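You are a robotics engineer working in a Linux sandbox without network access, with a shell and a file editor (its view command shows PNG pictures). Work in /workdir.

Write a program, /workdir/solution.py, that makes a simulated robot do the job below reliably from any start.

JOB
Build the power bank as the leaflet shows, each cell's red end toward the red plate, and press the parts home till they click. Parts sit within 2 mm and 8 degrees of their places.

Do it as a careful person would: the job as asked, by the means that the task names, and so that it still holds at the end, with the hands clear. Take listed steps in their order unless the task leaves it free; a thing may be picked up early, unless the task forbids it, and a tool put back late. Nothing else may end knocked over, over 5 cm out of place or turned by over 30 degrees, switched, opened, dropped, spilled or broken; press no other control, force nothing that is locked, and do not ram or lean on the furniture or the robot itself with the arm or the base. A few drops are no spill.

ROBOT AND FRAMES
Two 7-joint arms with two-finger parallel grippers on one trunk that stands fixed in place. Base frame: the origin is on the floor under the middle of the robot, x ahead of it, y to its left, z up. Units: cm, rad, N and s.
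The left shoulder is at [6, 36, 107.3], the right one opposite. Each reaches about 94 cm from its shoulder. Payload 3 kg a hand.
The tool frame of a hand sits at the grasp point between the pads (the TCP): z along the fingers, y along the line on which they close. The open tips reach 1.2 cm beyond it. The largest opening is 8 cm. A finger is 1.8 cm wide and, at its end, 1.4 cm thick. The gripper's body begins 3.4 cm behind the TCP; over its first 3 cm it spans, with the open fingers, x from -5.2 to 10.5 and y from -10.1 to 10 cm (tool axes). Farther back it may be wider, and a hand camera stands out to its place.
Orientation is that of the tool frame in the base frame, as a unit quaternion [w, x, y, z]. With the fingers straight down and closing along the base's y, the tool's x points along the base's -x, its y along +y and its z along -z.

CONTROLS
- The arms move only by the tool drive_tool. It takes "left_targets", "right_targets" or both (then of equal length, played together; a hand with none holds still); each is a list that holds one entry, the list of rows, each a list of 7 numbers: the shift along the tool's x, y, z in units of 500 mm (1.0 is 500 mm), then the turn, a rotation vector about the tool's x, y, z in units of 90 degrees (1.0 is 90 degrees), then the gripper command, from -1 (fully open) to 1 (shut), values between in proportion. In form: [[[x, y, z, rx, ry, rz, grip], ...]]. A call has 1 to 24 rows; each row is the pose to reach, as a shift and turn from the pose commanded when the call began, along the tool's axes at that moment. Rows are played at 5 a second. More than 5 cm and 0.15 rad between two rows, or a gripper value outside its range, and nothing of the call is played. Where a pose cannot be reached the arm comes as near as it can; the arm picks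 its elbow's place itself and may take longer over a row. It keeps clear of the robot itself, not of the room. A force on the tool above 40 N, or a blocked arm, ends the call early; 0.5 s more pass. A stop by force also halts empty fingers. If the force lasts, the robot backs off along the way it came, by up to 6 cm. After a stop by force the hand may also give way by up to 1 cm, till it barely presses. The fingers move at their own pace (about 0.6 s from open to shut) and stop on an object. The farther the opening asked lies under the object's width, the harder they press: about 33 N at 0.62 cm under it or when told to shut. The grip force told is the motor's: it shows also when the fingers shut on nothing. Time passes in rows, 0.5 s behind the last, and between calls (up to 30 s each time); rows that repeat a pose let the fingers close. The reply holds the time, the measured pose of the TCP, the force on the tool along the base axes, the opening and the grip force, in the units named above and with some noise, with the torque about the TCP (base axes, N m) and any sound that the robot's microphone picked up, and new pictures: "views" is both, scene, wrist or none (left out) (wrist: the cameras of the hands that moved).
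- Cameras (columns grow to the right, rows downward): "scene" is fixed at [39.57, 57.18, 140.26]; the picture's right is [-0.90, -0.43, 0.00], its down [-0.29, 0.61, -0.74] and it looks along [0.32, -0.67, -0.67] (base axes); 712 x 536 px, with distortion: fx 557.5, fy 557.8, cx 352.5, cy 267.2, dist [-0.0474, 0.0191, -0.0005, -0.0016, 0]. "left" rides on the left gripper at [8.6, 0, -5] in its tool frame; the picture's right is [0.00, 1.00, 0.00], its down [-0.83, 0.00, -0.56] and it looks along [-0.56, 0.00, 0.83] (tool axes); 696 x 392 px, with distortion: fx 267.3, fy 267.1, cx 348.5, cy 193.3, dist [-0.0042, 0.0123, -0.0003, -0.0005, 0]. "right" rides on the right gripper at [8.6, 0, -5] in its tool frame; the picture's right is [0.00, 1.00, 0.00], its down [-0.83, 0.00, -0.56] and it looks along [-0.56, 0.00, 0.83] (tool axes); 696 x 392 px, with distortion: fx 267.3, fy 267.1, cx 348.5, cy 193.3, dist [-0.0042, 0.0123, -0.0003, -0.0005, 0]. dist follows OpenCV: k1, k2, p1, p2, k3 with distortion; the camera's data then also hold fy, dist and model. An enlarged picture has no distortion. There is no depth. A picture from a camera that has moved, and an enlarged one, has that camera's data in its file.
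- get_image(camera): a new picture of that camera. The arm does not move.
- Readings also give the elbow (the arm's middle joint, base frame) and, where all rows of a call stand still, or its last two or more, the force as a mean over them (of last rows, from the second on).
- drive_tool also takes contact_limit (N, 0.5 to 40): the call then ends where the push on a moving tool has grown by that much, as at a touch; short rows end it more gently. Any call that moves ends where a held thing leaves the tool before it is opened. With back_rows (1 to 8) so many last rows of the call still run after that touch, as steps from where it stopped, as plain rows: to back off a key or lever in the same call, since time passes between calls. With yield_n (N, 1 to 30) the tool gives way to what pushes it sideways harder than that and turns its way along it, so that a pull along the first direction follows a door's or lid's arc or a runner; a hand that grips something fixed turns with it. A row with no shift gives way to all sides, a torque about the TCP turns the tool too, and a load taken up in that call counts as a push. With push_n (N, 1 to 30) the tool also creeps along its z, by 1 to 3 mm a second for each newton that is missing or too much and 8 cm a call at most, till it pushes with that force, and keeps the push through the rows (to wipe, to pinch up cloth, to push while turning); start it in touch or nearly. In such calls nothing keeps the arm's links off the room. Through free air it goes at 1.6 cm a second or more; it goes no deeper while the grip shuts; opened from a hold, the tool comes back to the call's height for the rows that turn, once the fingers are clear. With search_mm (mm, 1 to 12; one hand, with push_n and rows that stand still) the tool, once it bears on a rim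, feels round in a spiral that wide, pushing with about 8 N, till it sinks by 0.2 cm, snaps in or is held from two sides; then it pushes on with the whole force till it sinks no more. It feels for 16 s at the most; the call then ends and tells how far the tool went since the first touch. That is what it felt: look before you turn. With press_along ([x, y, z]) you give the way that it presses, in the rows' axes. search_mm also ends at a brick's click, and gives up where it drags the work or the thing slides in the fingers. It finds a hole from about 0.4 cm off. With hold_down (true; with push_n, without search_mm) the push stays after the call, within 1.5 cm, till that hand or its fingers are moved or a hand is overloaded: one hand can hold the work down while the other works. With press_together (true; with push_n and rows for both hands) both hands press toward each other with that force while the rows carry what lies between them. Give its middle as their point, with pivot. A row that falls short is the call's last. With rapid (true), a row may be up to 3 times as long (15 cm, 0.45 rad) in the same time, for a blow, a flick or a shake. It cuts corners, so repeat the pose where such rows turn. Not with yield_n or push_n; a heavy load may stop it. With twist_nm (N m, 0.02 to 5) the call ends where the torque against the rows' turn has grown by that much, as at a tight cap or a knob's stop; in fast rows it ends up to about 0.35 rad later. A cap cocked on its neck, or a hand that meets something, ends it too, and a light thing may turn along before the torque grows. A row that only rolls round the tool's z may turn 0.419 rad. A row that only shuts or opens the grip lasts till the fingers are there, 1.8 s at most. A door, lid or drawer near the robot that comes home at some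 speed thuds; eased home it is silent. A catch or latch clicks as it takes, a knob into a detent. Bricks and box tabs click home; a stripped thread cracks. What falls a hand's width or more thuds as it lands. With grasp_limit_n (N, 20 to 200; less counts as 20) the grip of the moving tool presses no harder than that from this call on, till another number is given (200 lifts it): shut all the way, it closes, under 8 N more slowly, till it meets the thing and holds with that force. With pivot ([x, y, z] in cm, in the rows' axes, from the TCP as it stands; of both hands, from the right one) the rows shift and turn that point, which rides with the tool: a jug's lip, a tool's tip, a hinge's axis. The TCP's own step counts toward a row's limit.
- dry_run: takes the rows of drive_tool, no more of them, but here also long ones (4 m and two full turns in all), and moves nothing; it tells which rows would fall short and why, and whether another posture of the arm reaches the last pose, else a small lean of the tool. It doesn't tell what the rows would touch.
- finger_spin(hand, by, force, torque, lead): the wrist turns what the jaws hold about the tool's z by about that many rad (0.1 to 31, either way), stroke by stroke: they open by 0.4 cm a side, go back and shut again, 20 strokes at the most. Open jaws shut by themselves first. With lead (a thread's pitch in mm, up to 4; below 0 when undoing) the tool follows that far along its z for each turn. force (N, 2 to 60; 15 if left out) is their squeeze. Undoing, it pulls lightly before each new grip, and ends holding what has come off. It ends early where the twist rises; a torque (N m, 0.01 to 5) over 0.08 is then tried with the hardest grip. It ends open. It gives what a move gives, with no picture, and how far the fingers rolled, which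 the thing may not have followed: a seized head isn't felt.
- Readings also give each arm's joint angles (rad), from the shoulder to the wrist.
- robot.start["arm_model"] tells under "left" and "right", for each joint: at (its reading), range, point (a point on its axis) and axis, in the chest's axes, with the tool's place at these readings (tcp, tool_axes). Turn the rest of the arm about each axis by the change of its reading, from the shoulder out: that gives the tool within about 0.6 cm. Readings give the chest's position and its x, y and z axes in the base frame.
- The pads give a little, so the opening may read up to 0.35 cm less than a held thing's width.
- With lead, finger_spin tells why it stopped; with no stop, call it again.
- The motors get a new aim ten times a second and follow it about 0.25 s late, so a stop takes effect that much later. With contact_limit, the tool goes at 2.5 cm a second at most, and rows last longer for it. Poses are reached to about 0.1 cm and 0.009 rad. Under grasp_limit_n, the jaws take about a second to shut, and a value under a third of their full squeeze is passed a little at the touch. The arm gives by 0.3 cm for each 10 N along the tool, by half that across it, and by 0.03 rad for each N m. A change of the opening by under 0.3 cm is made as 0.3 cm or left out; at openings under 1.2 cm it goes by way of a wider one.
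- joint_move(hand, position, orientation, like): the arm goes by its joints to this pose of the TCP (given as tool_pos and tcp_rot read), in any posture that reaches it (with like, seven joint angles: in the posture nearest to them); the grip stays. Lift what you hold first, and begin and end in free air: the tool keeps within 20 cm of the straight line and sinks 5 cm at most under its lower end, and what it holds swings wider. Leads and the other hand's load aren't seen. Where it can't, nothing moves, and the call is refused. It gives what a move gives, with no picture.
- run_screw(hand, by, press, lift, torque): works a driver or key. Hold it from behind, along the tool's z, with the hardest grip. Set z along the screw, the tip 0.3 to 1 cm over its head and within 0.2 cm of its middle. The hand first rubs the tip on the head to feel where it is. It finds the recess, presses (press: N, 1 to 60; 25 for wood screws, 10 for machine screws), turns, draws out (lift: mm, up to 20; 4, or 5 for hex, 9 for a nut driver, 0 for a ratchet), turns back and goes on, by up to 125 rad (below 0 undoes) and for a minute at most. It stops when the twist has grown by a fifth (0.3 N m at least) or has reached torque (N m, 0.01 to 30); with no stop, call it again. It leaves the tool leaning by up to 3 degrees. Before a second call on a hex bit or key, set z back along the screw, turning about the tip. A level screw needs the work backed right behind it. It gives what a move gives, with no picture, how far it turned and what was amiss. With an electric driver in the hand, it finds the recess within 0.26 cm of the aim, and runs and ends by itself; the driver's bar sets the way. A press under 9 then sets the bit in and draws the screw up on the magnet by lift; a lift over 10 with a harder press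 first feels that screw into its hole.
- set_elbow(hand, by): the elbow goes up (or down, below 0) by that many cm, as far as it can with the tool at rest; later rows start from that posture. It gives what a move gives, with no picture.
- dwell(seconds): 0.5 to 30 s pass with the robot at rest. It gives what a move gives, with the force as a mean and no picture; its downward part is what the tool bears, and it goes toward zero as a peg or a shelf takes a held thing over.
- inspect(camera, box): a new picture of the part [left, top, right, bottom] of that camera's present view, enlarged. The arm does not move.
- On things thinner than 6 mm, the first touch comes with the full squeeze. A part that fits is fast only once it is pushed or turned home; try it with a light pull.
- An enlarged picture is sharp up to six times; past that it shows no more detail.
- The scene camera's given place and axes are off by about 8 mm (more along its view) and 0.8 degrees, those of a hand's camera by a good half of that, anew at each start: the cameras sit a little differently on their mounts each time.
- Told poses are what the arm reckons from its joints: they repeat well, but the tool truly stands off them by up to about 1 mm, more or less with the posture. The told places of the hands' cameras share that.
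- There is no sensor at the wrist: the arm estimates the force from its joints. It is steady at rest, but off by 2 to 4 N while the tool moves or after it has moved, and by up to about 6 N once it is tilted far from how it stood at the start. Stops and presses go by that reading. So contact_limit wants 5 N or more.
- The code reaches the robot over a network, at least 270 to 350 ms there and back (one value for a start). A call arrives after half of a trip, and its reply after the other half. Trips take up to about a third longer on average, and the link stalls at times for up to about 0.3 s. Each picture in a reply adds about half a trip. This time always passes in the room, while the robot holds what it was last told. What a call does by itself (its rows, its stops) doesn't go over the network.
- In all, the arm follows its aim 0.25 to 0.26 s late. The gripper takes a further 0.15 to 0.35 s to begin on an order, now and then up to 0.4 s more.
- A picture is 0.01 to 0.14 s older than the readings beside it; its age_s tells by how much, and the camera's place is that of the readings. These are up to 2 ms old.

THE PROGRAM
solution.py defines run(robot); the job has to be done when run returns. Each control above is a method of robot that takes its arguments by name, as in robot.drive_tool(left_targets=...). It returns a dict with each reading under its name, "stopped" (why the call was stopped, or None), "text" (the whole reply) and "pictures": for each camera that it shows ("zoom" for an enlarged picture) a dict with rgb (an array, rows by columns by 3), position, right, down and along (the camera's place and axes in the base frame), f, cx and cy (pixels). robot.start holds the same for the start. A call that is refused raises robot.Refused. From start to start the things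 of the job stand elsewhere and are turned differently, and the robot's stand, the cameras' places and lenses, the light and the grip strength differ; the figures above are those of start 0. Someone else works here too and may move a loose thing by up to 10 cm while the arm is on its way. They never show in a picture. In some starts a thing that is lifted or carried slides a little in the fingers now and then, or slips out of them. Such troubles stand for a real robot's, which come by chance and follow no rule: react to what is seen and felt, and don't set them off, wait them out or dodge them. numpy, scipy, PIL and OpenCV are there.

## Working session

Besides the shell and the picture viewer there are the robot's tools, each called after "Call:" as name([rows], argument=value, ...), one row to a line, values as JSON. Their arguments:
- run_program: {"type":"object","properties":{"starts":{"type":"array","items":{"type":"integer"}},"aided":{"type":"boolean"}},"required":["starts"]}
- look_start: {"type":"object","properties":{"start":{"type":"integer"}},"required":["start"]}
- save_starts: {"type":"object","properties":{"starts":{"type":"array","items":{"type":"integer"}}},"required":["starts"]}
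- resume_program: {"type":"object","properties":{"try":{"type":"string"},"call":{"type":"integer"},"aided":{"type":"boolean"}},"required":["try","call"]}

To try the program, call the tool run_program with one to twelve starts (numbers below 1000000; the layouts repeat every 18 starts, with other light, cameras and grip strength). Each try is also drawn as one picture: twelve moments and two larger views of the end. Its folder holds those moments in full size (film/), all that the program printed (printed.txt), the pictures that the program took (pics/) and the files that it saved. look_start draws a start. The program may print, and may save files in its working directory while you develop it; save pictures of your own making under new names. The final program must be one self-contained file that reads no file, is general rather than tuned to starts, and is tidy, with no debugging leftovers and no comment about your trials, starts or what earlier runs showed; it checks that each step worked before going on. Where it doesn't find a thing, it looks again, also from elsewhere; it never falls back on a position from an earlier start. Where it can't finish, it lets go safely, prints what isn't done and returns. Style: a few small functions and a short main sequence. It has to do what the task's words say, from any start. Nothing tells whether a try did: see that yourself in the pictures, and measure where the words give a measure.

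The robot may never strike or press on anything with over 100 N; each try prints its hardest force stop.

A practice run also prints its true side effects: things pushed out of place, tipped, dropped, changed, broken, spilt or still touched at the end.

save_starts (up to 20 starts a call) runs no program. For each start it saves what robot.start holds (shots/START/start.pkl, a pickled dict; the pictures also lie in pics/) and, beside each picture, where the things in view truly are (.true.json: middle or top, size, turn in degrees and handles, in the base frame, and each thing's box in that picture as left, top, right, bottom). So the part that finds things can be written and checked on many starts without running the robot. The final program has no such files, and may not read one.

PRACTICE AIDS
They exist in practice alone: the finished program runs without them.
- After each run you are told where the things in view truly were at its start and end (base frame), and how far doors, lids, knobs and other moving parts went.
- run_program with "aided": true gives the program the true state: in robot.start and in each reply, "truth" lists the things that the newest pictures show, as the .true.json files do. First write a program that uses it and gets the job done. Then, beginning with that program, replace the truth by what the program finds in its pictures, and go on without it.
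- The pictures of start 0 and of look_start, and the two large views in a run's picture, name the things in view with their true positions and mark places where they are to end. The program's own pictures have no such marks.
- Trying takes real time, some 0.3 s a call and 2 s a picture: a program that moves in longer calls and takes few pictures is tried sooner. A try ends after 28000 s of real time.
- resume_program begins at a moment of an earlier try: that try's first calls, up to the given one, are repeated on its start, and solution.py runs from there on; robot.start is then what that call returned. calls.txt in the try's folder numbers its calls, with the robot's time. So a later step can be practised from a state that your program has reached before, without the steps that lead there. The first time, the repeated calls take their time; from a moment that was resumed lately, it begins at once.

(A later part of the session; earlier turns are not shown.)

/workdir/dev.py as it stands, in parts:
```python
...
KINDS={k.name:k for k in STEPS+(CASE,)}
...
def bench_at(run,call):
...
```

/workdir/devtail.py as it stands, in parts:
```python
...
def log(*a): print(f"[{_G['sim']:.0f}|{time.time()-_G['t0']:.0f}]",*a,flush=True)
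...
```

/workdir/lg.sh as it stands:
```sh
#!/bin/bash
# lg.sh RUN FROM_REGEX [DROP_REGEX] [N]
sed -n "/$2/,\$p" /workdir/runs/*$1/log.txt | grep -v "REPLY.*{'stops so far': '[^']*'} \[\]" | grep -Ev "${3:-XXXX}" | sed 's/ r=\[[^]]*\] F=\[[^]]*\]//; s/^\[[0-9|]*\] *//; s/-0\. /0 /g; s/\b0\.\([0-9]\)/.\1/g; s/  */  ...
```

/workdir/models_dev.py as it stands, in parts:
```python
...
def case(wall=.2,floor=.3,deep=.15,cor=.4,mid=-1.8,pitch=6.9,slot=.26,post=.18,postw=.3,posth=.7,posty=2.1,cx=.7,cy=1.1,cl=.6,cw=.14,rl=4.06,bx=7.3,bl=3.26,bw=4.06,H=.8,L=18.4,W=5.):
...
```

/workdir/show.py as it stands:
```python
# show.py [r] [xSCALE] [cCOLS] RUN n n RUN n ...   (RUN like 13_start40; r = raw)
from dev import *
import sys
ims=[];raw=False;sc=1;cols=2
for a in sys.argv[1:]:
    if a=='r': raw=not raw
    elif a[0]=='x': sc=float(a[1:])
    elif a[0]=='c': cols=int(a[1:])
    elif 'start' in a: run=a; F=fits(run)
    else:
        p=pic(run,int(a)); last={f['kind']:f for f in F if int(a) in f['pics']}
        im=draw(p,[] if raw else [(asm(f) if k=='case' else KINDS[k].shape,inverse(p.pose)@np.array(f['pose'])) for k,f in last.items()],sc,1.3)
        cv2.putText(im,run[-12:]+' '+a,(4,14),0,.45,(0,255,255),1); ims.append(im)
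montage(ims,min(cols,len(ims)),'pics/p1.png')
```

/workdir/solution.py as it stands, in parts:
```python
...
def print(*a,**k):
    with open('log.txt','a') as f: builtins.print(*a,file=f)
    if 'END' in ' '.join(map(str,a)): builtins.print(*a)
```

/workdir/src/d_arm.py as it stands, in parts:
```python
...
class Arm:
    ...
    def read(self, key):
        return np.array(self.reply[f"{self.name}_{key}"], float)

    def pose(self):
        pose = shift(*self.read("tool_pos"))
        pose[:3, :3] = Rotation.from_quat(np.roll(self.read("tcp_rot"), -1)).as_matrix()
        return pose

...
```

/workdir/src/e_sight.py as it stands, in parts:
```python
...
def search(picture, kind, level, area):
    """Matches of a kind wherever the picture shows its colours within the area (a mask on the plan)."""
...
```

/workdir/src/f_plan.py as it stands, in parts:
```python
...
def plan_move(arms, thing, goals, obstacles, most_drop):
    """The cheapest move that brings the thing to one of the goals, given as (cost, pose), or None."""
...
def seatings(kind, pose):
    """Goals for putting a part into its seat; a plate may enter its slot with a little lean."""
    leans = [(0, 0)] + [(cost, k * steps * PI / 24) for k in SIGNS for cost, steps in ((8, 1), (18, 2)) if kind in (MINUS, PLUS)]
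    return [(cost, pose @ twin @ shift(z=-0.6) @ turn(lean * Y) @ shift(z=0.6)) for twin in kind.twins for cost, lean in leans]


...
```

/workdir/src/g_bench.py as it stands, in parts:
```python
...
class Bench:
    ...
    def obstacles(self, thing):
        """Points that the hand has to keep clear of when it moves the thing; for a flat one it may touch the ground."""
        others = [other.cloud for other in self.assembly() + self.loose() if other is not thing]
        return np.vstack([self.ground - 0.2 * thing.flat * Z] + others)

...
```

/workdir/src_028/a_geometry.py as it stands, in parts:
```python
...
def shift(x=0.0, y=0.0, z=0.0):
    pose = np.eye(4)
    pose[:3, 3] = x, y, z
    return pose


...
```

Call:
run_program(starts=[130,136,137,138,139,140,141,143], aided=true)

```text
start 130: the program ran to its end; ended at 3690 s after 1516 calls; force stops 0; side effects: none; picture: runs/029_start130/film.png
truly, at the start (base frame, cm): power bank case middle [56.2, 4.3, 75.1], turned 3.0 degrees; minus plate middle [57.3, 22.3, 76.1], turned -86.0 degrees; plus plate middle [57.7, 18.1, 76.1], turned -86.0 degrees; minus plate middle [58.0, 13.9, 76.1], turned -86.0 degrees; cell cradle middle [52.7, -7.2, 75.2], turned -114.0 degrees; lithium cell middle [31.3, 20.1, 75.9], turned 43.0 degrees; lithium cell middle [54.8, 32.5, 75.6], turned 94.0 degrees; cell cradle middle [43.7, -12.4, 75.2], turned -61.0 degrees; lithium cell middle [36.5, 12.6, 76.0], turned 3.0 degrees; lithium cell middle [52.0, 23.4, 76.0], turned -73.0 degrees; control board middle [48.4, -21.3, 76.4], turned -83.0 degrees; cell clamp middle [39.9, -5.1, 75.3], turned -24.0 degrees; cell clamp middle [59.6, -6.5, 75.3], turned 43.0 degrees; charge meter middle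 [64.6, -7.1, 75.4], turned 97.0 degrees; switch block middle [43.4, 3.7, 75.2], turned 84.0 degrees; power bank lid middle [36.8, -19.3, 75.6], turned -83.0 degrees
truly, at the end (base frame, cm): power bank case middle [55.9, 4.1, 75.1], turned 3.0 degrees; minus plate middle [61.0, 4.4, 75.9], turned 3.0 degrees; plus plate middle [54.1, 4.0, 75.9], turned -177.0 degrees; minus plate middle [47.3, 3.6, 75.9], turned -177.0 degrees; cell cradle middle [50.7, 3.8, 75.4], turned -177.0 degrees; lithium cell middle [50.6, 4.9, 76.0], turned 3.0 degrees; cell cradle middle [57.5, 4.2, 75.4], turned -177.0 degrees; lithium cell middle [57.5, 3.1, 76.0], turned -177.0 degrees; cell clamp middle [50.7, 3.8, 76.6], turned -178.0 degrees; charge meter middle [62.3, 5.1, 76.3], turned -177.0 degrees; switch block middle [62.4, 3.2, 76.3], turned 2.0 degrees; power bank lid middle [55.9, 4.1, 76.4], turned 3.0 degrees; meter window middle [41.2, -0.4, 74.9], turned 90.0 degrees; button cap middle [62.5, 2.9, 77.5], turned -110.0 degrees; small phone battery middle [56.2, 51.3, 76.0], turned -85.0 degrees; phone loudspeaker middle [63.6, 52.8, 76.0], turned -85.0 degrees
[3690|3701] END fitted 16 MB 431

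start 136: the program ran to its end; ended at 1852 s after 772 calls; force stops 0; side effects: none; picture: runs/029_start136/film.png
truly, at the start (base frame, cm): power bank case middle [53.3, 9.2, 74.4], turned 177.0 degrees; minus plate middle [62.7, 25.0, 75.4], turned -88.0 degrees; plus plate middle [62.8, 20.8, 75.4], turned -88.0 degrees; minus plate middle [62.9, 16.6, 75.4], turned -88.0 degrees; cell cradle middle [61.4, -5.0, 74.5], turned 120.0 degrees; lithium cell middle [47.4, -1.3, 74.9], turned -86.0 degrees; lithium cell middle [45.8, 26.7, 75.3], turned 109.0 degrees; cell cradle middle [53.3, -3.4, 74.5], turned -28.0 degrees; lithium cell middle [71.5, 28.4, 74.9], turned -93.0 degrees; lithium cell middle [37.4, 28.7, 75.2], turned 108.0 degrees; control board middle [52.5, -16.0, 75.7], turned -88.0 degrees; cell clamp middle [68.9, 8.3, 74.6], turned -102.0 degrees; cell clamp middle [61.3, 34.9, 74.6], turned -37.0 degrees; charge meter middle [55.5, 2.5, 74.7], turned -169.0 degrees; switch block middle [68.9, 11.9, 74.5], turned 70.0 degrees; power bank lid middle [41.6, -14.8, 74.9], turned 91.0 degrees
truly, at the end (base frame, cm): power bank case middle [53.2, 9.2, 74.4], turned 178.0 degrees; minus plate middle [48.1, 9.4, 75.2], turned 178.0 degrees; plus plate middle [55.0, 9.1, 75.2], turned 178.0 degrees; minus plate middle [61.9, 8.8, 75.2], turned 178.0 degrees; cell cradle middle [51.6, 9.3, 74.7], turned 178.0 degrees; lithium cell middle [58.6, 10.1, 75.3], turned 178.0 degrees; lithium cell middle [51.6, 10.4, 75.3], turned -3.0 degrees; cell cradle middle [58.4, 9.0, 74.7], turned 178.0 degrees; lithium cell middle [51.5, 8.2, 75.3], turned -3.0 degrees; cell clamp middle [51.6, 9.3, 75.9], turned 178.0 degrees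; cell clamp middle [58.4, 9.0, 75.9], turned -2.0 degrees; charge meter middle [46.7, 8.9, 75.5], turned 179.0 degrees; switch block middle [46.8, 10.8, 75.5], turned 177.0 degrees; power bank lid middle [53.2, 9.2, 75.7], turned 177.0 degrees; meter window middle [46.7, 8.8, 76.7], turned -3.0 degrees; button cap middle [46.8, 11.0, 76.8], turned -41.0 degrees
[1851|2207] END fitted 17 MB 458

start 137: the program ran to its end; ended at 1732 s after 737 calls; force stops 0; side effects: none; picture: runs/029_start137/film.png
truly, at the start (base frame, cm): power bank case middle [69.1, -1.4, 74.5], turned -85.0 degrees; minus plate middle [74.8, 24.0, 75.4], turned -86.0 degrees; plus plate middle [75.1, 19.8, 75.4], turned -86.0 degrees; minus plate middle [75.4, 15.6, 75.4], turned -86.0 degrees; cell cradle middle [72.9, 36.1, 74.6], turned -49.0 degrees; lithium cell middle [60.5, 16.9, 75.4], turned 64.0 degrees; lithium cell middle [51.9, -1.3, 75.0], turned 132.0 degrees; cell cradle middle [60.6, -3.4, 74.6], turned -153.0 degrees; lithium cell middle [57.4, 26.3, 75.3], turned 48.0 degrees; lithium cell middle [85.4, 25.6, 75.0], turned 13.0 degrees; control board middle [66.7, -18.0, 75.7], turned -89.0 degrees; cell clamp middle [78.9, 2.5, 74.6], turned -173.0 degrees; cell clamp middle [60.0, 4.5, 74.6], turned -86.0 degrees; charge meter middle [61.7, -10.2, 74.7], turned 167.0 degrees; switch block middle [79.8, -24.5, 75.0], turned 43.0 degrees; power bank lid middle [54.8, -18.9, 75.0], turned -87.0 degrees
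truly, at the end (base frame, cm): power bank case middle [69.2, -1.3, 74.5], turned -85.0 degrees; minus plate middle [69.6, -6.3, 75.2], turned -86.0 degrees; plus plate middle [69.0, 0.5, 75.2], turned -85.0 degrees; minus plate middle [68.5, 7.4, 75.2], turned -86.0 degrees; cell cradle middle [68.7, 3.9, 74.8], turned -85.0 degrees; lithium cell middle [70.3, -2.8, 75.4], turned 95.0 degrees; lithium cell middle [69.8, 4.0, 75.3], turned -86.0 degrees; cell cradle middle [69.3, -2.9, 74.8], turned -85.0 degrees; lithium cell middle [67.7, 3.8, 75.3], turned -85.0 degrees; lithium cell middle [68.2, -3.0, 75.3], turned 95.0 degrees; control board middle [69.8, -8.4, 74.8], turned -85.0 degrees; cell clamp middle [69.3, -2.9, 75.9], turned 95.0 degrees; cell clamp middle [68.7, 3.9, 75.9], turned -86.0 degrees; charge meter middle [70.3, -7.7, 75.6], turned 93.0 degrees; switch block middle [68.4, -7.8, 75.6], turned 95.0 degrees; power bank lid middle [69.2, -1.3, 75.8], turned -85.0 degrees
[1732|2067] END fitted 17 MB 443

start 138: the program ran to its end; ended at 1770 s after 711 calls; force stops 0; side effects: none; picture: runs/029_start138/film.png
truly, at the start (base frame, cm): power bank case middle [63.7, -2.9, 74.7], turned -90.0 degrees; minus plate middle [73.0, 19.9, 75.6], turned -90.0 degrees; plus plate middle [73.0, 15.7, 75.6], turned -90.0 degrees; minus plate middle [73.0, 11.5, 75.6], turned -90.0 degrees; cell cradle middle [54.5, 3.1, 74.8], turned 125.0 degrees; lithium cell middle [48.5, 18.2, 75.6], turned -135.0 degrees; lithium cell middle [59.6, 16.2, 75.6], turned -58.0 degrees; cell cradle middle [48.9, -4.5, 74.8], turned -16.0 degrees; lithium cell middle [64.1, 30.5, 75.2], turned 31.0 degrees; lithium cell middle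 [60.4, 23.7, 75.4], turned 40.0 degrees; control board middle [61.6, -24.1, 75.9], turned -99.0 degrees; cell clamp middle [73.0, -2.3, 74.9], turned 174.0 degrees; cell clamp middle [58.0, -16.0, 74.9], turned -133.0 degrees; charge meter middle [58.9, 9.6, 75.3], turned -127.0 degrees; switch block middle [65.6, -15.3, 74.8], turned -43.0 degrees; power bank lid middle [48.3, -18.7, 75.2], turned -92.0 degrees
truly, at the end (base frame, cm): power bank case middle [63.6, -3.0, 74.7], turned -90.0 degrees; minus plate middle [63.6, -8.1, 75.4], turned -90.0 degrees; plus plate middle [63.6, -1.2, 75.4], turned -90.0 degrees; minus plate middle [63.7, 5.7, 75.4], turned -90.0 degrees; cell cradle middle [63.6, -4.6, 75.0], turned 90.0 degrees; lithium cell middle [64.7, 2.3, 75.5], turned -91.0 degrees; lithium cell middle [64.7, -4.6, 75.6], turned 90.0 degrees; cell cradle middle [63.6, 2.3, 75.0], turned -91.0 degrees; lithium cell middle [62.5, -4.6, 75.6], turned 90.0 degrees; lithium cell middle [62.6, 2.3, 75.5], turned -90.0 degrees; control board middle [63.6, -10.2, 75.0], turned -90.0 degrees; cell clamp middle [63.6, -4.6, 76.1], turned -90.0 degrees; cell clamp middle [63.6, 2.2, 76.1], turned -91.0 degrees; charge meter middle [64.2, -9.5, 75.8], turned 90.0 degrees; switch block middle [62.3, -9.5, 75.8], turned 91.0 degrees; power bank lid middle [63.6, -3.0, 76.0], turned -91.0 degrees
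[1769|2111] END fitted 17 MB 431

start 139: the program ran to its end; ended at 1902 s after 778 calls; force stops 0; side effects: none; picture: runs/029_start139/film.png
truly, at the start (base frame, cm): power bank case middle [67.5, 3.5, 75.3], turned -92.0 degrees; minus plate middle [76.6, 27.0, 76.2], turned -92.0 degrees; plus plate middle [76.4, 22.8, 76.2], turned -92.0 degrees; minus plate middle [76.2, 18.6, 76.2], turned -92.0 degrees; cell cradle middle [79.6, -1.5, 75.4], turned 123.0 degrees; lithium cell middle [74.4, 12.1, 75.8], turned 7.0 degrees; lithium cell middle [63.5, 37.4, 75.8], turned 13.0 degrees; cell cradle middle [59.6, -3.4, 75.4], turned -126.0 degrees; lithium cell middle [71.8, 39.8, 75.8], turned 78.0 degrees; lithium cell middle [73.4, 31.0, 75.8], turned -175.0 degrees; control board middle [62.2, -13.2, 76.5], turned -99.0 degrees; cell clamp middle [84.7, 15.3, 75.4], turned 98.0 degrees; cell clamp middle [79.6, 6.5, 75.4], turned 81.0 degrees; charge meter middle [73.1, -3.7, 75.5], turned 55.0 degrees; switch block middle [67.7, 7.7, 75.6], turned 164.0 degrees; power bank lid middle [50.8, -6.4, 75.8], turned -94.0 degrees
truly, at the end (base frame, cm): power bank case middle [67.8, 3.7, 75.3], turned -93.0 degrees; minus plate middle [67.5, -1.4, 76.0], turned -93.0 degrees; plus plate middle [67.9, 5.5, 76.0], turned -93.0 degrees; minus plate middle [68.3, 12.3, 76.0], turned -93.0 degrees; cell cradle middle [67.7, 2.1, 75.6], turned 87.0 degrees; lithium cell middle [66.6, 2.1, 76.1], turned 87.0 degrees; lithium cell middle [67.0, 9.0, 76.1], turned -93.0 degrees; cell cradle middle [68.1, 8.9, 75.6], turned -93.0 degrees; lithium cell middle [69.2, 8.9, 76.1], turned -94.0 degrees; lithium cell middle [68.7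, 2.1, 76.1], turned 87.0 degrees; control board middle [67.4, -3.5, 75.6], turned -93.0 degrees; cell clamp middle [68.1, 8.9, 76.7], turned 88.0 degrees; cell clamp middle [67.7, 2.1, 76.7], turned 87.0 degrees; charge meter middle [68.0, -2.9, 76.3], turned 87.0 degrees; switch block middle [66.1, -2.8, 76.3], turned -93.0 degrees; power bank lid middle [67.8, 3.7, 76.6], turned -93.0 degrees
[1902|2224] END fitted 17 MB 456

start 140: the program ran to its end; ended at 1702 s after 695 calls; force stops 0; side effects: none; picture: runs/029_start140/film.png
truly, at the start (base frame, cm): power bank case middle [64.8, 9.9, 74.1], turned -84.0 degrees; minus plate middle [70.2, 34.3, 75.0], turned -84.0 degrees; plus plate middle [70.7, 30.2, 75.0], turned -84.0 degrees; minus plate middle [71.1, 26.0, 75.0], turned -84.0 degrees; cell cradle middle [72.1, 19.5, 74.2], turned -87.0 degrees; lithium cell middle [45.2, 35.3, 74.9], turned 146.0 degrees; lithium cell middle [57.2, 7.9, 74.6], turned -4.0 degrees; cell cradle middle [47.8, 11.6, 74.2], turned 102.0 degrees; lithium cell middle [77.8, 12.5, 74.6], turned 35.0 degrees; lithium cell middle [54.1, 17.2, 74.6], turned -55.0 degrees; control board middle [60.9, -7.4, 75.3], turned -85.0 degrees; cell clamp middle [55.6, 42.2, 74.3], turned -31.0 degrees; cell clamp middle [58.7, -0.7, 74.3], turned -77.0 degrees; charge meter middle [56.9, 3.0, 74.3], turned 5.0 degrees; switch block middle [63.4, 7.9, 74.4], turned -174.0 degrees; power bank lid middle [50.8, -6.7, 74.6], turned -74.0 degrees
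truly, at the end (base frame, cm): power bank case middle [65.0, 10.1, 74.1], turned -84.0 degrees; minus plate middle [65.6, 5.1, 74.8], turned -84.0 degrees; plus plate middle [64.9, 11.9, 74.8], turned -85.0 degrees; minus plate middle [64.2, 18.7, 74.8], turned -84.0 degrees; cell cradle middle [64.5, 15.3, 74.4], turned -84.0 degrees; lithium cell middle [64.1, 8.3, 75.0], turned 96.0 degrees; lithium cell middle [65.6, 15.3, 74.9], turned -84.0 degrees; cell cradle middle [65.2, 8.5, 74.4], turned 96.0 degrees; lithium cell middle [63.4, 15.1, 75.0], turned -84.0 degrees; lithium cell middle [66.2, 8.5, 75.0], turned 95.0 degrees; control board middle [65.8, 2.9, 74.4], turned -84.0 degrees; cell clamp middle [64.5, 15.3, 75.5], turned -84.0 degrees; cell clamp middle [65.2, 8.5, 75.5], turned -84.0 degrees; charge meter middle [66.3, 3.7, 75.2], turned -83.0 degrees; switch block middle [64.4, 3.5, 75.2], turned -85.0 degrees; power bank lid middle [65.0, 10.1, 75.4], turned -84.0 degrees
[1701|1996] END fitted 17 MB 443

start 141: the program ran to its end; ended at 1772 s after 745 calls; force stops 0; side effects: none; picture: runs/029_start141/film.png
truly, at the start (base frame, cm): power bank case middle [67.3, 0.5, 74.3], turned -93.0 degrees; minus plate middle [76.6, 23.7, 75.3], turned -93.0 degrees; plus plate middle [76.4, 19.5, 75.3], turned -93.0 degrees; minus plate middle [76.1, 15.3, 75.3], turned -93.0 degrees; cell cradle middle [81.5, 1.1, 74.4], turned -43.0 degrees; lithium cell middle [65.5, 33.5, 74.8], turned 28.0 degrees; lithium cell middle [55.2, 15.8, 75.2], turned 111.0 degrees; cell cradle middle [57.9, 4.9, 74.4], turned 133.0 degrees; lithium cell middle [53.1, 25.7, 75.2], turned -47.0 degrees; lithium cell middle [50.3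, 7.4, 74.8], turned 41.0 degrees; control board middle [66.6, -17.1, 75.6], turned -84.0 degrees; cell clamp middle [74.6, 6.8, 74.5], turned -119.0 degrees; cell clamp middle [74.4, -6.6, 74.5], turned 173.0 degrees; charge meter middle [69.6, 14.4, 75.0], turned -111.0 degrees; switch block middle [55.9, 8.2, 74.4], turned 178.0 degrees; power bank lid middle [52.7, -10.4, 74.8], turned -102.0 degrees
truly, at the end (base frame, cm): power bank case middle [67.2, 0.0, 74.3], turned -93.0 degrees; minus plate middle [67.0, -5.0, 75.1], turned -93.0 degrees; plus plate middle [67.3, 1.8, 75.1], turned -93.0 degrees; minus plate middle [67.6, 8.7, 75.1], turned -93.0 degrees; cell cradle middle [67.1, -1.6, 74.6], turned -93.0 degrees; lithium cell middle [66.1, -1.5, 75.2], turned 87.0 degrees; lithium cell middle [68.2, -1.6, 75.2], turned 87.0 degrees; cell cradle middle [67.5, 5.2, 74.6], turned 87.0 degrees; lithium cell middle [66.4, 5.3, 75.2], turned -92.0 degrees; control board middle [66.8, -7.2, 74.7], turned -93.0 degrees; cell clamp middle [67.1, -1.6, 75.8], turned -96.0 degrees; cell clamp middle [67.4, 5.2, 75.8], turned -95.0 degrees; charge meter middle [67.5, -6.5, 75.4], turned -91.0 degrees; switch block middle [65.6, -6.4, 75.4], turned 177.0 degrees; power bank lid middle [67.2, 0.0, 75.6], turned -93.0 degrees; meter window middle [67.6, -6.5, 76.6], turned -93.0 degrees
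[1772|2144] END fitted 17 MB 437

start 143: the program ran to its end; ended at 1891 s after 790 calls; force stops 0; side effects: none; picture: runs/029_start143/film.png
truly, at the start (base frame, cm): power bank case middle [68.5, 0.3, 75.1], turned -79.0 degrees; minus plate middle [76.5, 23.6, 76.0], turned -83.0 degrees; plus plate middle [77.0, 19.4, 76.0], turned -83.0 degrees; minus plate middle [77.5, 15.3, 76.0], turned -83.0 degrees; cell cradle middle [59.3, 3.1, 75.2], turned -84.0 degrees; lithium cell middle [49.5, 5.1, 75.6], turned 37.0 degrees; lithium cell middle [66.5, 35.3, 75.6], turned 76.0 degrees; cell cradle middle [79.3, 8.1, 75.2], turned 148.0 degrees; lithium cell middle [57.1, 29.5, 75.6], turned -48.0 degrees; lithium cell middle [85.2, 30.1, 75.6], turned 142.0 degrees; control board middle [70.0, -17.9, 76.3], turned -86.0 degrees; cell clamp middle [80.3, -2.1, 75.3], turned 14.0 degrees; cell clamp middle [75.8, -6.4, 75.3], turned 7.0 degrees; charge meter middle [54.4, -0.3, 75.3], turned 102.0 degrees; switch block middle [68.6, 5.5, 75.4], turned -8.0 degrees; power bank lid middle [55.5, -14.4, 75.6], turned -93.0 degrees
truly, at the end (base frame, cm): power bank case middle [68.7, 0.2, 75.1], turned -79.0 degrees; minus plate middle [69.7, -4.8, 75.8], turned -79.0 degrees; plus plate middle [68.4, 2.0, 75.8], turned -79.0 degrees; minus plate middle [67.1, 8.7, 75.8], turned -79.0 degrees; cell cradle middle [67.7, 5.3, 75.4], turned -79.0 degrees; lithium cell middle [68.0, -1.6, 76.0], turned 101.0 degrees; lithium cell middle [70.1, -1.3, 76.0], turned 102.0 degrees; cell cradle middle [69.1, -1.4, 75.4], turned 101.0 degrees; lithium cell middle [66.6, 5.1, 75.9], turned -79.0 degrees; lithium cell middle [68.8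, 5.5, 76.0], turned -79.0 degrees; control board middle [70.1, -6.9, 75.4], turned -79.0 degrees; cell clamp middle [69.0, -1.4, 76.5], turned 101.0 degrees; cell clamp middle [67.7, 5.3, 76.5], turned 102.0 degrees; charge meter middle [70.5, -6.1, 76.2], turned 99.0 degrees; switch block middle [68.7, -6.4, 76.2], turned -79.0 degrees; power bank lid middle [68.7, 0.2, 76.4], turned -79.0 degrees
[1891|2205] END fitted 17 MB 455
```

```bash
cd /workdir; python3 an.py 029_ 2>&1 | cut -c1-260 | grep -v ': >[a-z.0-9]*; $' | head -120
```

```text
029_start130 
  mete13#562: >met.00; >met.97; 
  wind16#713: pick@.63; !!right arm was stopped: stopped in row 4 (right hand): held thing left tool;; 
  wind16#768: examine p158 s.65 d1.1; pick@.61; pick@.6; pick@.6; pick@.58; pick@.61; pick@.6; pick@.62; pick@.63; !!window is not in its seat; 
  wind16#912: examine p186 s.78 d1.2; pick@.63; pick@.62; pick@.58; pick@.58; pick@.61; pick@.61; pick@.64; pick@.56; !!window is not in its seat; 
  wind16#1064: examine p214 s.80 d1.2; pick@.6; pick@.61; pick@.58; pick@.63; pick@.57; pick@.62; pick@.6; pick@.62; !!window is not in its seat; 
  wind16#1216: examine p242 s.63 d1.1; pick@.61; pick@.6; pick@.62; pick@.61; !!right arm was stopped: stopped in row 13 (right hand): held thing left tool; 
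  wind16#1299: examine p258 s.78 d1.1; pick@.63; pick@.63; !!right arm was stopped: stopped in row 5 (right hand): held thing left tool;; 
  wind16#1354: examine p268 s.79 d1.3; pick@.59; !!right arm was stopped: stopped in row 9 (right hand): held thing left tool;; 
  wind16#1393: examine p275 s.56 d1.1; pick@.54; pick@.54; pick@.59; pick@.6; pick@.56; pick@.58; pick@.56; pick@.54; !!window is not in its seat; !!1 x window; [3690|3701] END fitted 16 MB 431
029_start136 
  minu2#129: held p32 d.00 r0 e.20; 
  cell6#271: !!left arm was stopped: stopped in row 9 (left hand): held thing left tool; c; 
  swit12#531: >swi.00; >swi.97; 
  mete13#602: >met.97; held p131 d.20 r0 e.22; 
  wind16#734: seated p160 s.64 d.10 r6; [1851|2207] END fitted 17 MB 458
029_start137 
  swit12#491: >swi.00; >swi.97; 
  wind16#697: [1732|2067] END fitted 17 MB 443
029_start138 
  minu3#167: seated p41 s.86 d.09 r5; 
  boar11#459: held p100 d.12 r2 e.25; 
  wind16#671: [1769|2111] END fitted 17 MB 431
029_start139 
  cell8#372: pick p76 s.11 d.5; !!cell is not where it was; 
  clam9#441: held p91 d.21 r6 e.30; held p92 d.05 r0 e.32; 
  wind16#720: pick p154 s.49 d.0; OFFSET .27 p[158]; seated p164 s.50 d.11 r5; [1902|2224] END fitted 17 MB 456
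029_start140 
  wind16#657: [1701|1996] END fitted 17 MB 443
029_start141 
  clam9#384: examine p78 s.00 d.1; 
  clam10#427: !!no clamp was found; 
  wind16#709: [1772|2144] END fitted 17 MB 437
029_start143 
  cell5#251: !!left arm was stopped: stopped in row 6 (left hand): held thing left tool; c; 
  wind16#696: !!right arm was stopped: stopped in row 9 (right hand): held thing left tool;; 
  wind16#733: examine p157 s.67 d1.6; pick p159 s.35 d.1; pick@.73; pick@.5; seated p165 s.63 d.14 r7; OFFSET .16 p[166]; [1891|2205] END fitted 17 MB 455
```

```bash
cd /workdir; ./lg.sh 29_start130 "PART window" "NOTHING" 52 | cut -c1-190
```

```text
PART window 16 call 713
examine(.83) up=[.02 -.01 1.] window p[148, 149] s=.79 dw=[-.03 .04 .02] r=[-.4 -1.1 0] 
plan window at [61. -18.9 75.98] none (2.2s)
plan window at [61. -18.9 75.98] right cost=3.5 w=2.5 g=[0 0. 1.08] pitch=[-1. -0.] drop=.1 goal=[46.5 -3.5 74.84] up=1.00 (1.1s)
pick window p[150] s=.90 dw=[.01 -.02 0.] r=[.1 -.3 -.4] 
feel <genexpr> #722 from [-.03 .02 1.8] end [.03 .01 .04] gap=3.14
feel lower #727 from [.02 .03 1.49] end [0. -.01 0] gap=2.39
examine(.79) up=[.02 -.01 1.] window p[151, 152] s=.67 dw=[.02 .02 -.12] r=[-.3 -1.3 -.1] 
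plan window at [46.52 -3.48 74.86] none (2.4s)
plan window at [46.52 -3.48 74.86] right cost=3.8 w=2.5 g=[0 0. 1.08] pitch=[-1. -0.] drop=.1 goal=[46.5 -3.5 74.84] up=1.00 (1.5s)
pick window p[153] s=.62 dw=[.02 .01 .01] r=[0. -.4 -.1] 
feel <genexpr> #737 from [0 .03 1.81] end [.06 -.06 .03] gap=3.08
feel pick #738 from [.06 -.06 .63] end [.06 -.07 .63] gap=3.08
REPLY 741 stopped in row 4 (right hand): the held thing left the tool; the commanded pose {} []
Trying again: the right arm was stopped: stopped in row 4 (right hand): the held thing left the tool; the commanded pose is now the measured one
unwind right [-2.51 1.1 2.29 2.68 -.74 1.43 .28] [-.4 -.71 .01 2.74 .01 1.11 -.39]
SURVEY p 157 level 74.71 case [55.97 3.99 75.11] lid | cell | cradle .41@42,-25 | board .32@56,-9 | clamp | minus plate | plus plate | meter .43@69,-4 | window .71@46,-4 
PART window 16 call 768
examine(.71) up=[.02 0 1.] window p[158, 159] s=.65 dw=[-.08 .51 -.92] r=[-.1 -1.5 -.4] 
plan window at [45.57 -3.65 74.88] none (2.0s)
plan window at [45.57 -3.65 74.88] right cost=3.6 w=2.5 g=[0 0. 1.08] pitch=[-1. -0.] drop=.1 goal=[40.75 1.75 74.84] up=1.00 (.8s)
pick window p[160] s=.75 dw=[.01 -.05 .02] r=[0 0. 0.] 
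feel <genexpr> #776 from [-.04 .04 1.89] end [.08 .02 .01] gap=3.1
feel pick #777 from [.08 .02 .61] end [.1 .01 .61] gap=3.1
feel lower #781 from [.03 .04 1.46] end [.04 0. .09] gap=2.39
examine(.65) up=[.02 0 1.] window p[161, 162] s=.77 dw=[.11 .07 -.07] r=[0 -1.3 -.2] 
plan window at [40.86 1.82 74.91] none (2.0s)
plan window at [40.86 1.82 74.91] right cost=3.4 w=2.5 g=[0 0. 1.08] pitch=[-1. -0.] drop=.1 goal=[40.75 1.75 74.84] up=1.00 (.8s)
pick window p[163] s=.73 dw=[.02 -.02 -.02] r=[0 0. -0.] 
feel <genexpr> #791 from [.05 -.04 1.85] end [.01 .05 -.01] gap=3.1
feel pick #792 from [.01 .05 .59] end [.01 -.01 .6] gap=3.1
feel lower #796 from [-.03 -.02 1.45] end [-.03 .03 .03] gap=2.39
examine(.77) up=[.02 0 1.] window p[164, 165] s=.78 dw=[-.02 0 -.08] r=[0 -1.3 .2] 
plan window at [40.73 1.75 74.91] none (2.1s)
plan window at [40.73 1.75 74.91] right cost=3.5 w=2.5 g=[0 0. 1.08] pitch=[-1. -0.] drop=.1 goal=[40.75 1.75 74.84] up=1.00 (.8s)
pick window p[166] s=.68 dw=[.02 -.01 -.01] r=[0 0 -.1] 
feel <genexpr> #806 from [0 .03 1.81] end [.01 -.03 .02] gap=3.1
feel pick #807 from [.01 -.03 .62] end [.03 -.03 .6] gap=3.1
feel lower #811 from [0. -.03 1.54] end [-.07 .04 0.] gap=2.39
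examine(.78) up=[.02 0. 1.] window p[167, 168] s=.77 dw=[-.02 .04 -.05] r=[0. -1. -.1] 
plan window at [40.73 1.79 74.94] none (2.1s)
plan window at [40.73 1.79 74.94] right cost=3.3 w=2.5 g=[0 0. 1.08] pitch=[-1. -0.] drop=.1 goal=[40.75 1.75 74.84] up=1.00 (.9s)
pick window p[169] s=.68 dw=[-.01 -.01 -.02] r=[0 -.2 0.] 
feel <genexpr> #821 from [-.05 -.02 1.81] end [.02 -.01 -.02] gap=3.1
feel pick #822 from [.02 -.01 .58] end [.05 -.05 .58] gap=3.1
feel lower #826 from [-.01 .03 1.55] end [-.02 0. .02] gap=2.39
examine(.77) up=[.02 0 1.] window p[170, 171] s=.76 dw=[.03 .01 -.08] r=[0 -1.3 .1] 
plan window at [40.78 1.76 74.9] none (2.1s)
plan window at [40.78 1.76 74.9] right cost=3.5 w=2.5 g=[0 0. 1.08] pitch=[-1. -0.] drop=.1 goal=[40.75 1.75 74.84] up=1.00 (.8s)
pick window p[172] s=.72 dw=[0. -.01 -.01] r=[0 -.1 0] 
feel <genexpr> #836 from [.01 -.03 1.85] end [-.04 .03 .01] gap=3.06
feel pick #837 from [-.04 .03 .61] end [-.04 0 .61] gap=3.06
```

```bash
cd /workdir; cat > t_w.py <<'E'
from dev import *
import re,time
for r in ['29_start130','24_start106','29_start136']:
    L=open(glob.glob(f'runs/*{r}/log.txt')[0]).read()
    for name in ('button','window'):
        b=bench_at(r,int(re.search(rf'PART {name} \d+ call (\d+)',L)[1])); k=KINDS[name]; t=b.candidates[k][0]
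        seat=b.case.pose@k.seats[0]
        print(r,name,seat[:3,3],'leaflet',np.linalg.norm(b.leaflet-seat[:3,3],axis=1).min())
        for dx in (0,1):
          for d in (.1,.4):
            b.case.pose=shift(dx)@b.case.pose
            m=plan_move(b.arms,t,seatings(k,shift(dx)@seat),b.obstacles(t),d)
            b.case.pose=shift(-dx)@b.case.pose
            print('  ',dx,d,m and (round(m.cost,1),m.width,m.grasp[:3,3],m.drop,(m.goal@m.grasp)[2,0].round(2)))
E
python3 t_w.py; python3 show.py r x0.7 c2 29_start130 146 147
```

```text
29_start130 button [62.465  3.008 77.431] leaflet 5.951934859297957
   0 0.1 (np.float64(8.2), 1.2, array([-0.   , -0.   ,  1.135]), np.float64(0.1), np.float64(-0.0))
   0 0.4 (np.float64(6.5), 1.2, array([-0.   , -0.   ,  0.975]), np.float64(0.4), np.float64(-0.0))
   1 0.1 (np.float64(8.2), 1.2, array([-0.   , -0.   ,  1.135]), np.float64(0.1), np.float64(-0.0))
   1 0.4 (np.float64(6.5), 1.2, array([-0.   , -0.   ,  0.975]), np.float64(0.4), np.float64(-0.0))
29_start130 window [62.387  5.121 77.373] leaflet 5.863884162699906
   0 0.1 None
   0 0.4 (np.float64(8.1), 2.5, array([-0.   ,  0.   ,  1.145]), np.float64(0.4), np.float64(0.0))
   1 0.1 None
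   1 0.4 (np.float64(8.1), 2.5, array([-0.   ,  0.   ,  1.145]), np.float64(0.4), np.float64(0.0))
24_start106 button [66.025  6.873 76.972] leaflet 7.415623358259908
   0 0.1 (np.float64(8.9), 1.2, array([-0.   , -0.   ,  1.135]), np.float64(0.1), np.float64(0.0))
   0 0.4 (np.float64(7.0), 1.2, array([-0.067, -0.116,  1.014]), np.float64(0.4), np.float64(-0.13))
   1 0.1 (np.float64(9.3), 1.2, array([-0.   , -0.   ,  1.135]), np.float64(0.1), np.float64(0.0))
   1 0.4 (np.float64(7.2), 1.2, array([-0.067, -0.116,  1.014]), np.float64(0.4), np.float64(-0.13))
24_start106 window [65.3    8.924 76.902] leaflet 8.132697007909234
   0 0.1 (np.float64(9.5), 1.6, array([-0.   , -0.   ,  1.145]), np.float64(0.1), np.float64(0.0))
   0 0.4 (np.float64(6.5), 1.6, array([-0.   , -0.   ,  1.085]), np.float64(0.4), np.float64(0.0))
   1 0.1 (np.float64(10.8), 1.6, array([ 0.   , -0.3  ,  1.145]), np.float64(0.1), np.float64(0.0))
   1 0.4 (np.float64(8.4), 1.6, array([ 0.   , -0.3  ,  1.025]), np.float64(0.30000000000000004), np.float64(0.0))
29_start136 button [46.832 11.035 76.677] leaflet 29.20402929393004
   0 0.1 (np.float64(8.2), 1.2, array([-0.   , -0.   ,  1.135]), np.float64(0.1), np.float64(-0.0))
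   0 0.4 (np.float64(6.4), 1.2, array([-0.   , -0.   ,  0.975]), np.float64(0.4), np.float64(-0.0))
   1 0.1 (np.float64(8.2), 1.2, array([-0.   , -0.   ,  1.135]), np.float64(0.1), np.float64(-0.0))
   1 0.4 (np.float64(6.4), 1.2, array([-0.   , -0.   ,  0.975]), np.float64(0.4), np.float64(-0.0))
29_start136 window [46.608  8.718 76.616] leaflet 29.421733007292406
   0 0.1 (np.float64(8.6), 1.6, array([-0.   , -0.   ,  1.145]), np.float64(0.1), np.float64(0.0))
   0 0.4 (np.float64(5.6), 1.6, array([-0.   , -0.   ,  1.085]), np.float64(0.4), np.float64(0.0))
   1 0.1 (np.float64(8.6), 1.6, array([-0.   , -0.   ,  1.145]), np.float64(0.1), np.float64(0.0))
   1 0.4 (np.float64(5.6), 1.6, array([-0.   , -0.   ,  1.085]), np.float64(0.4), np.float64(0.0))
```

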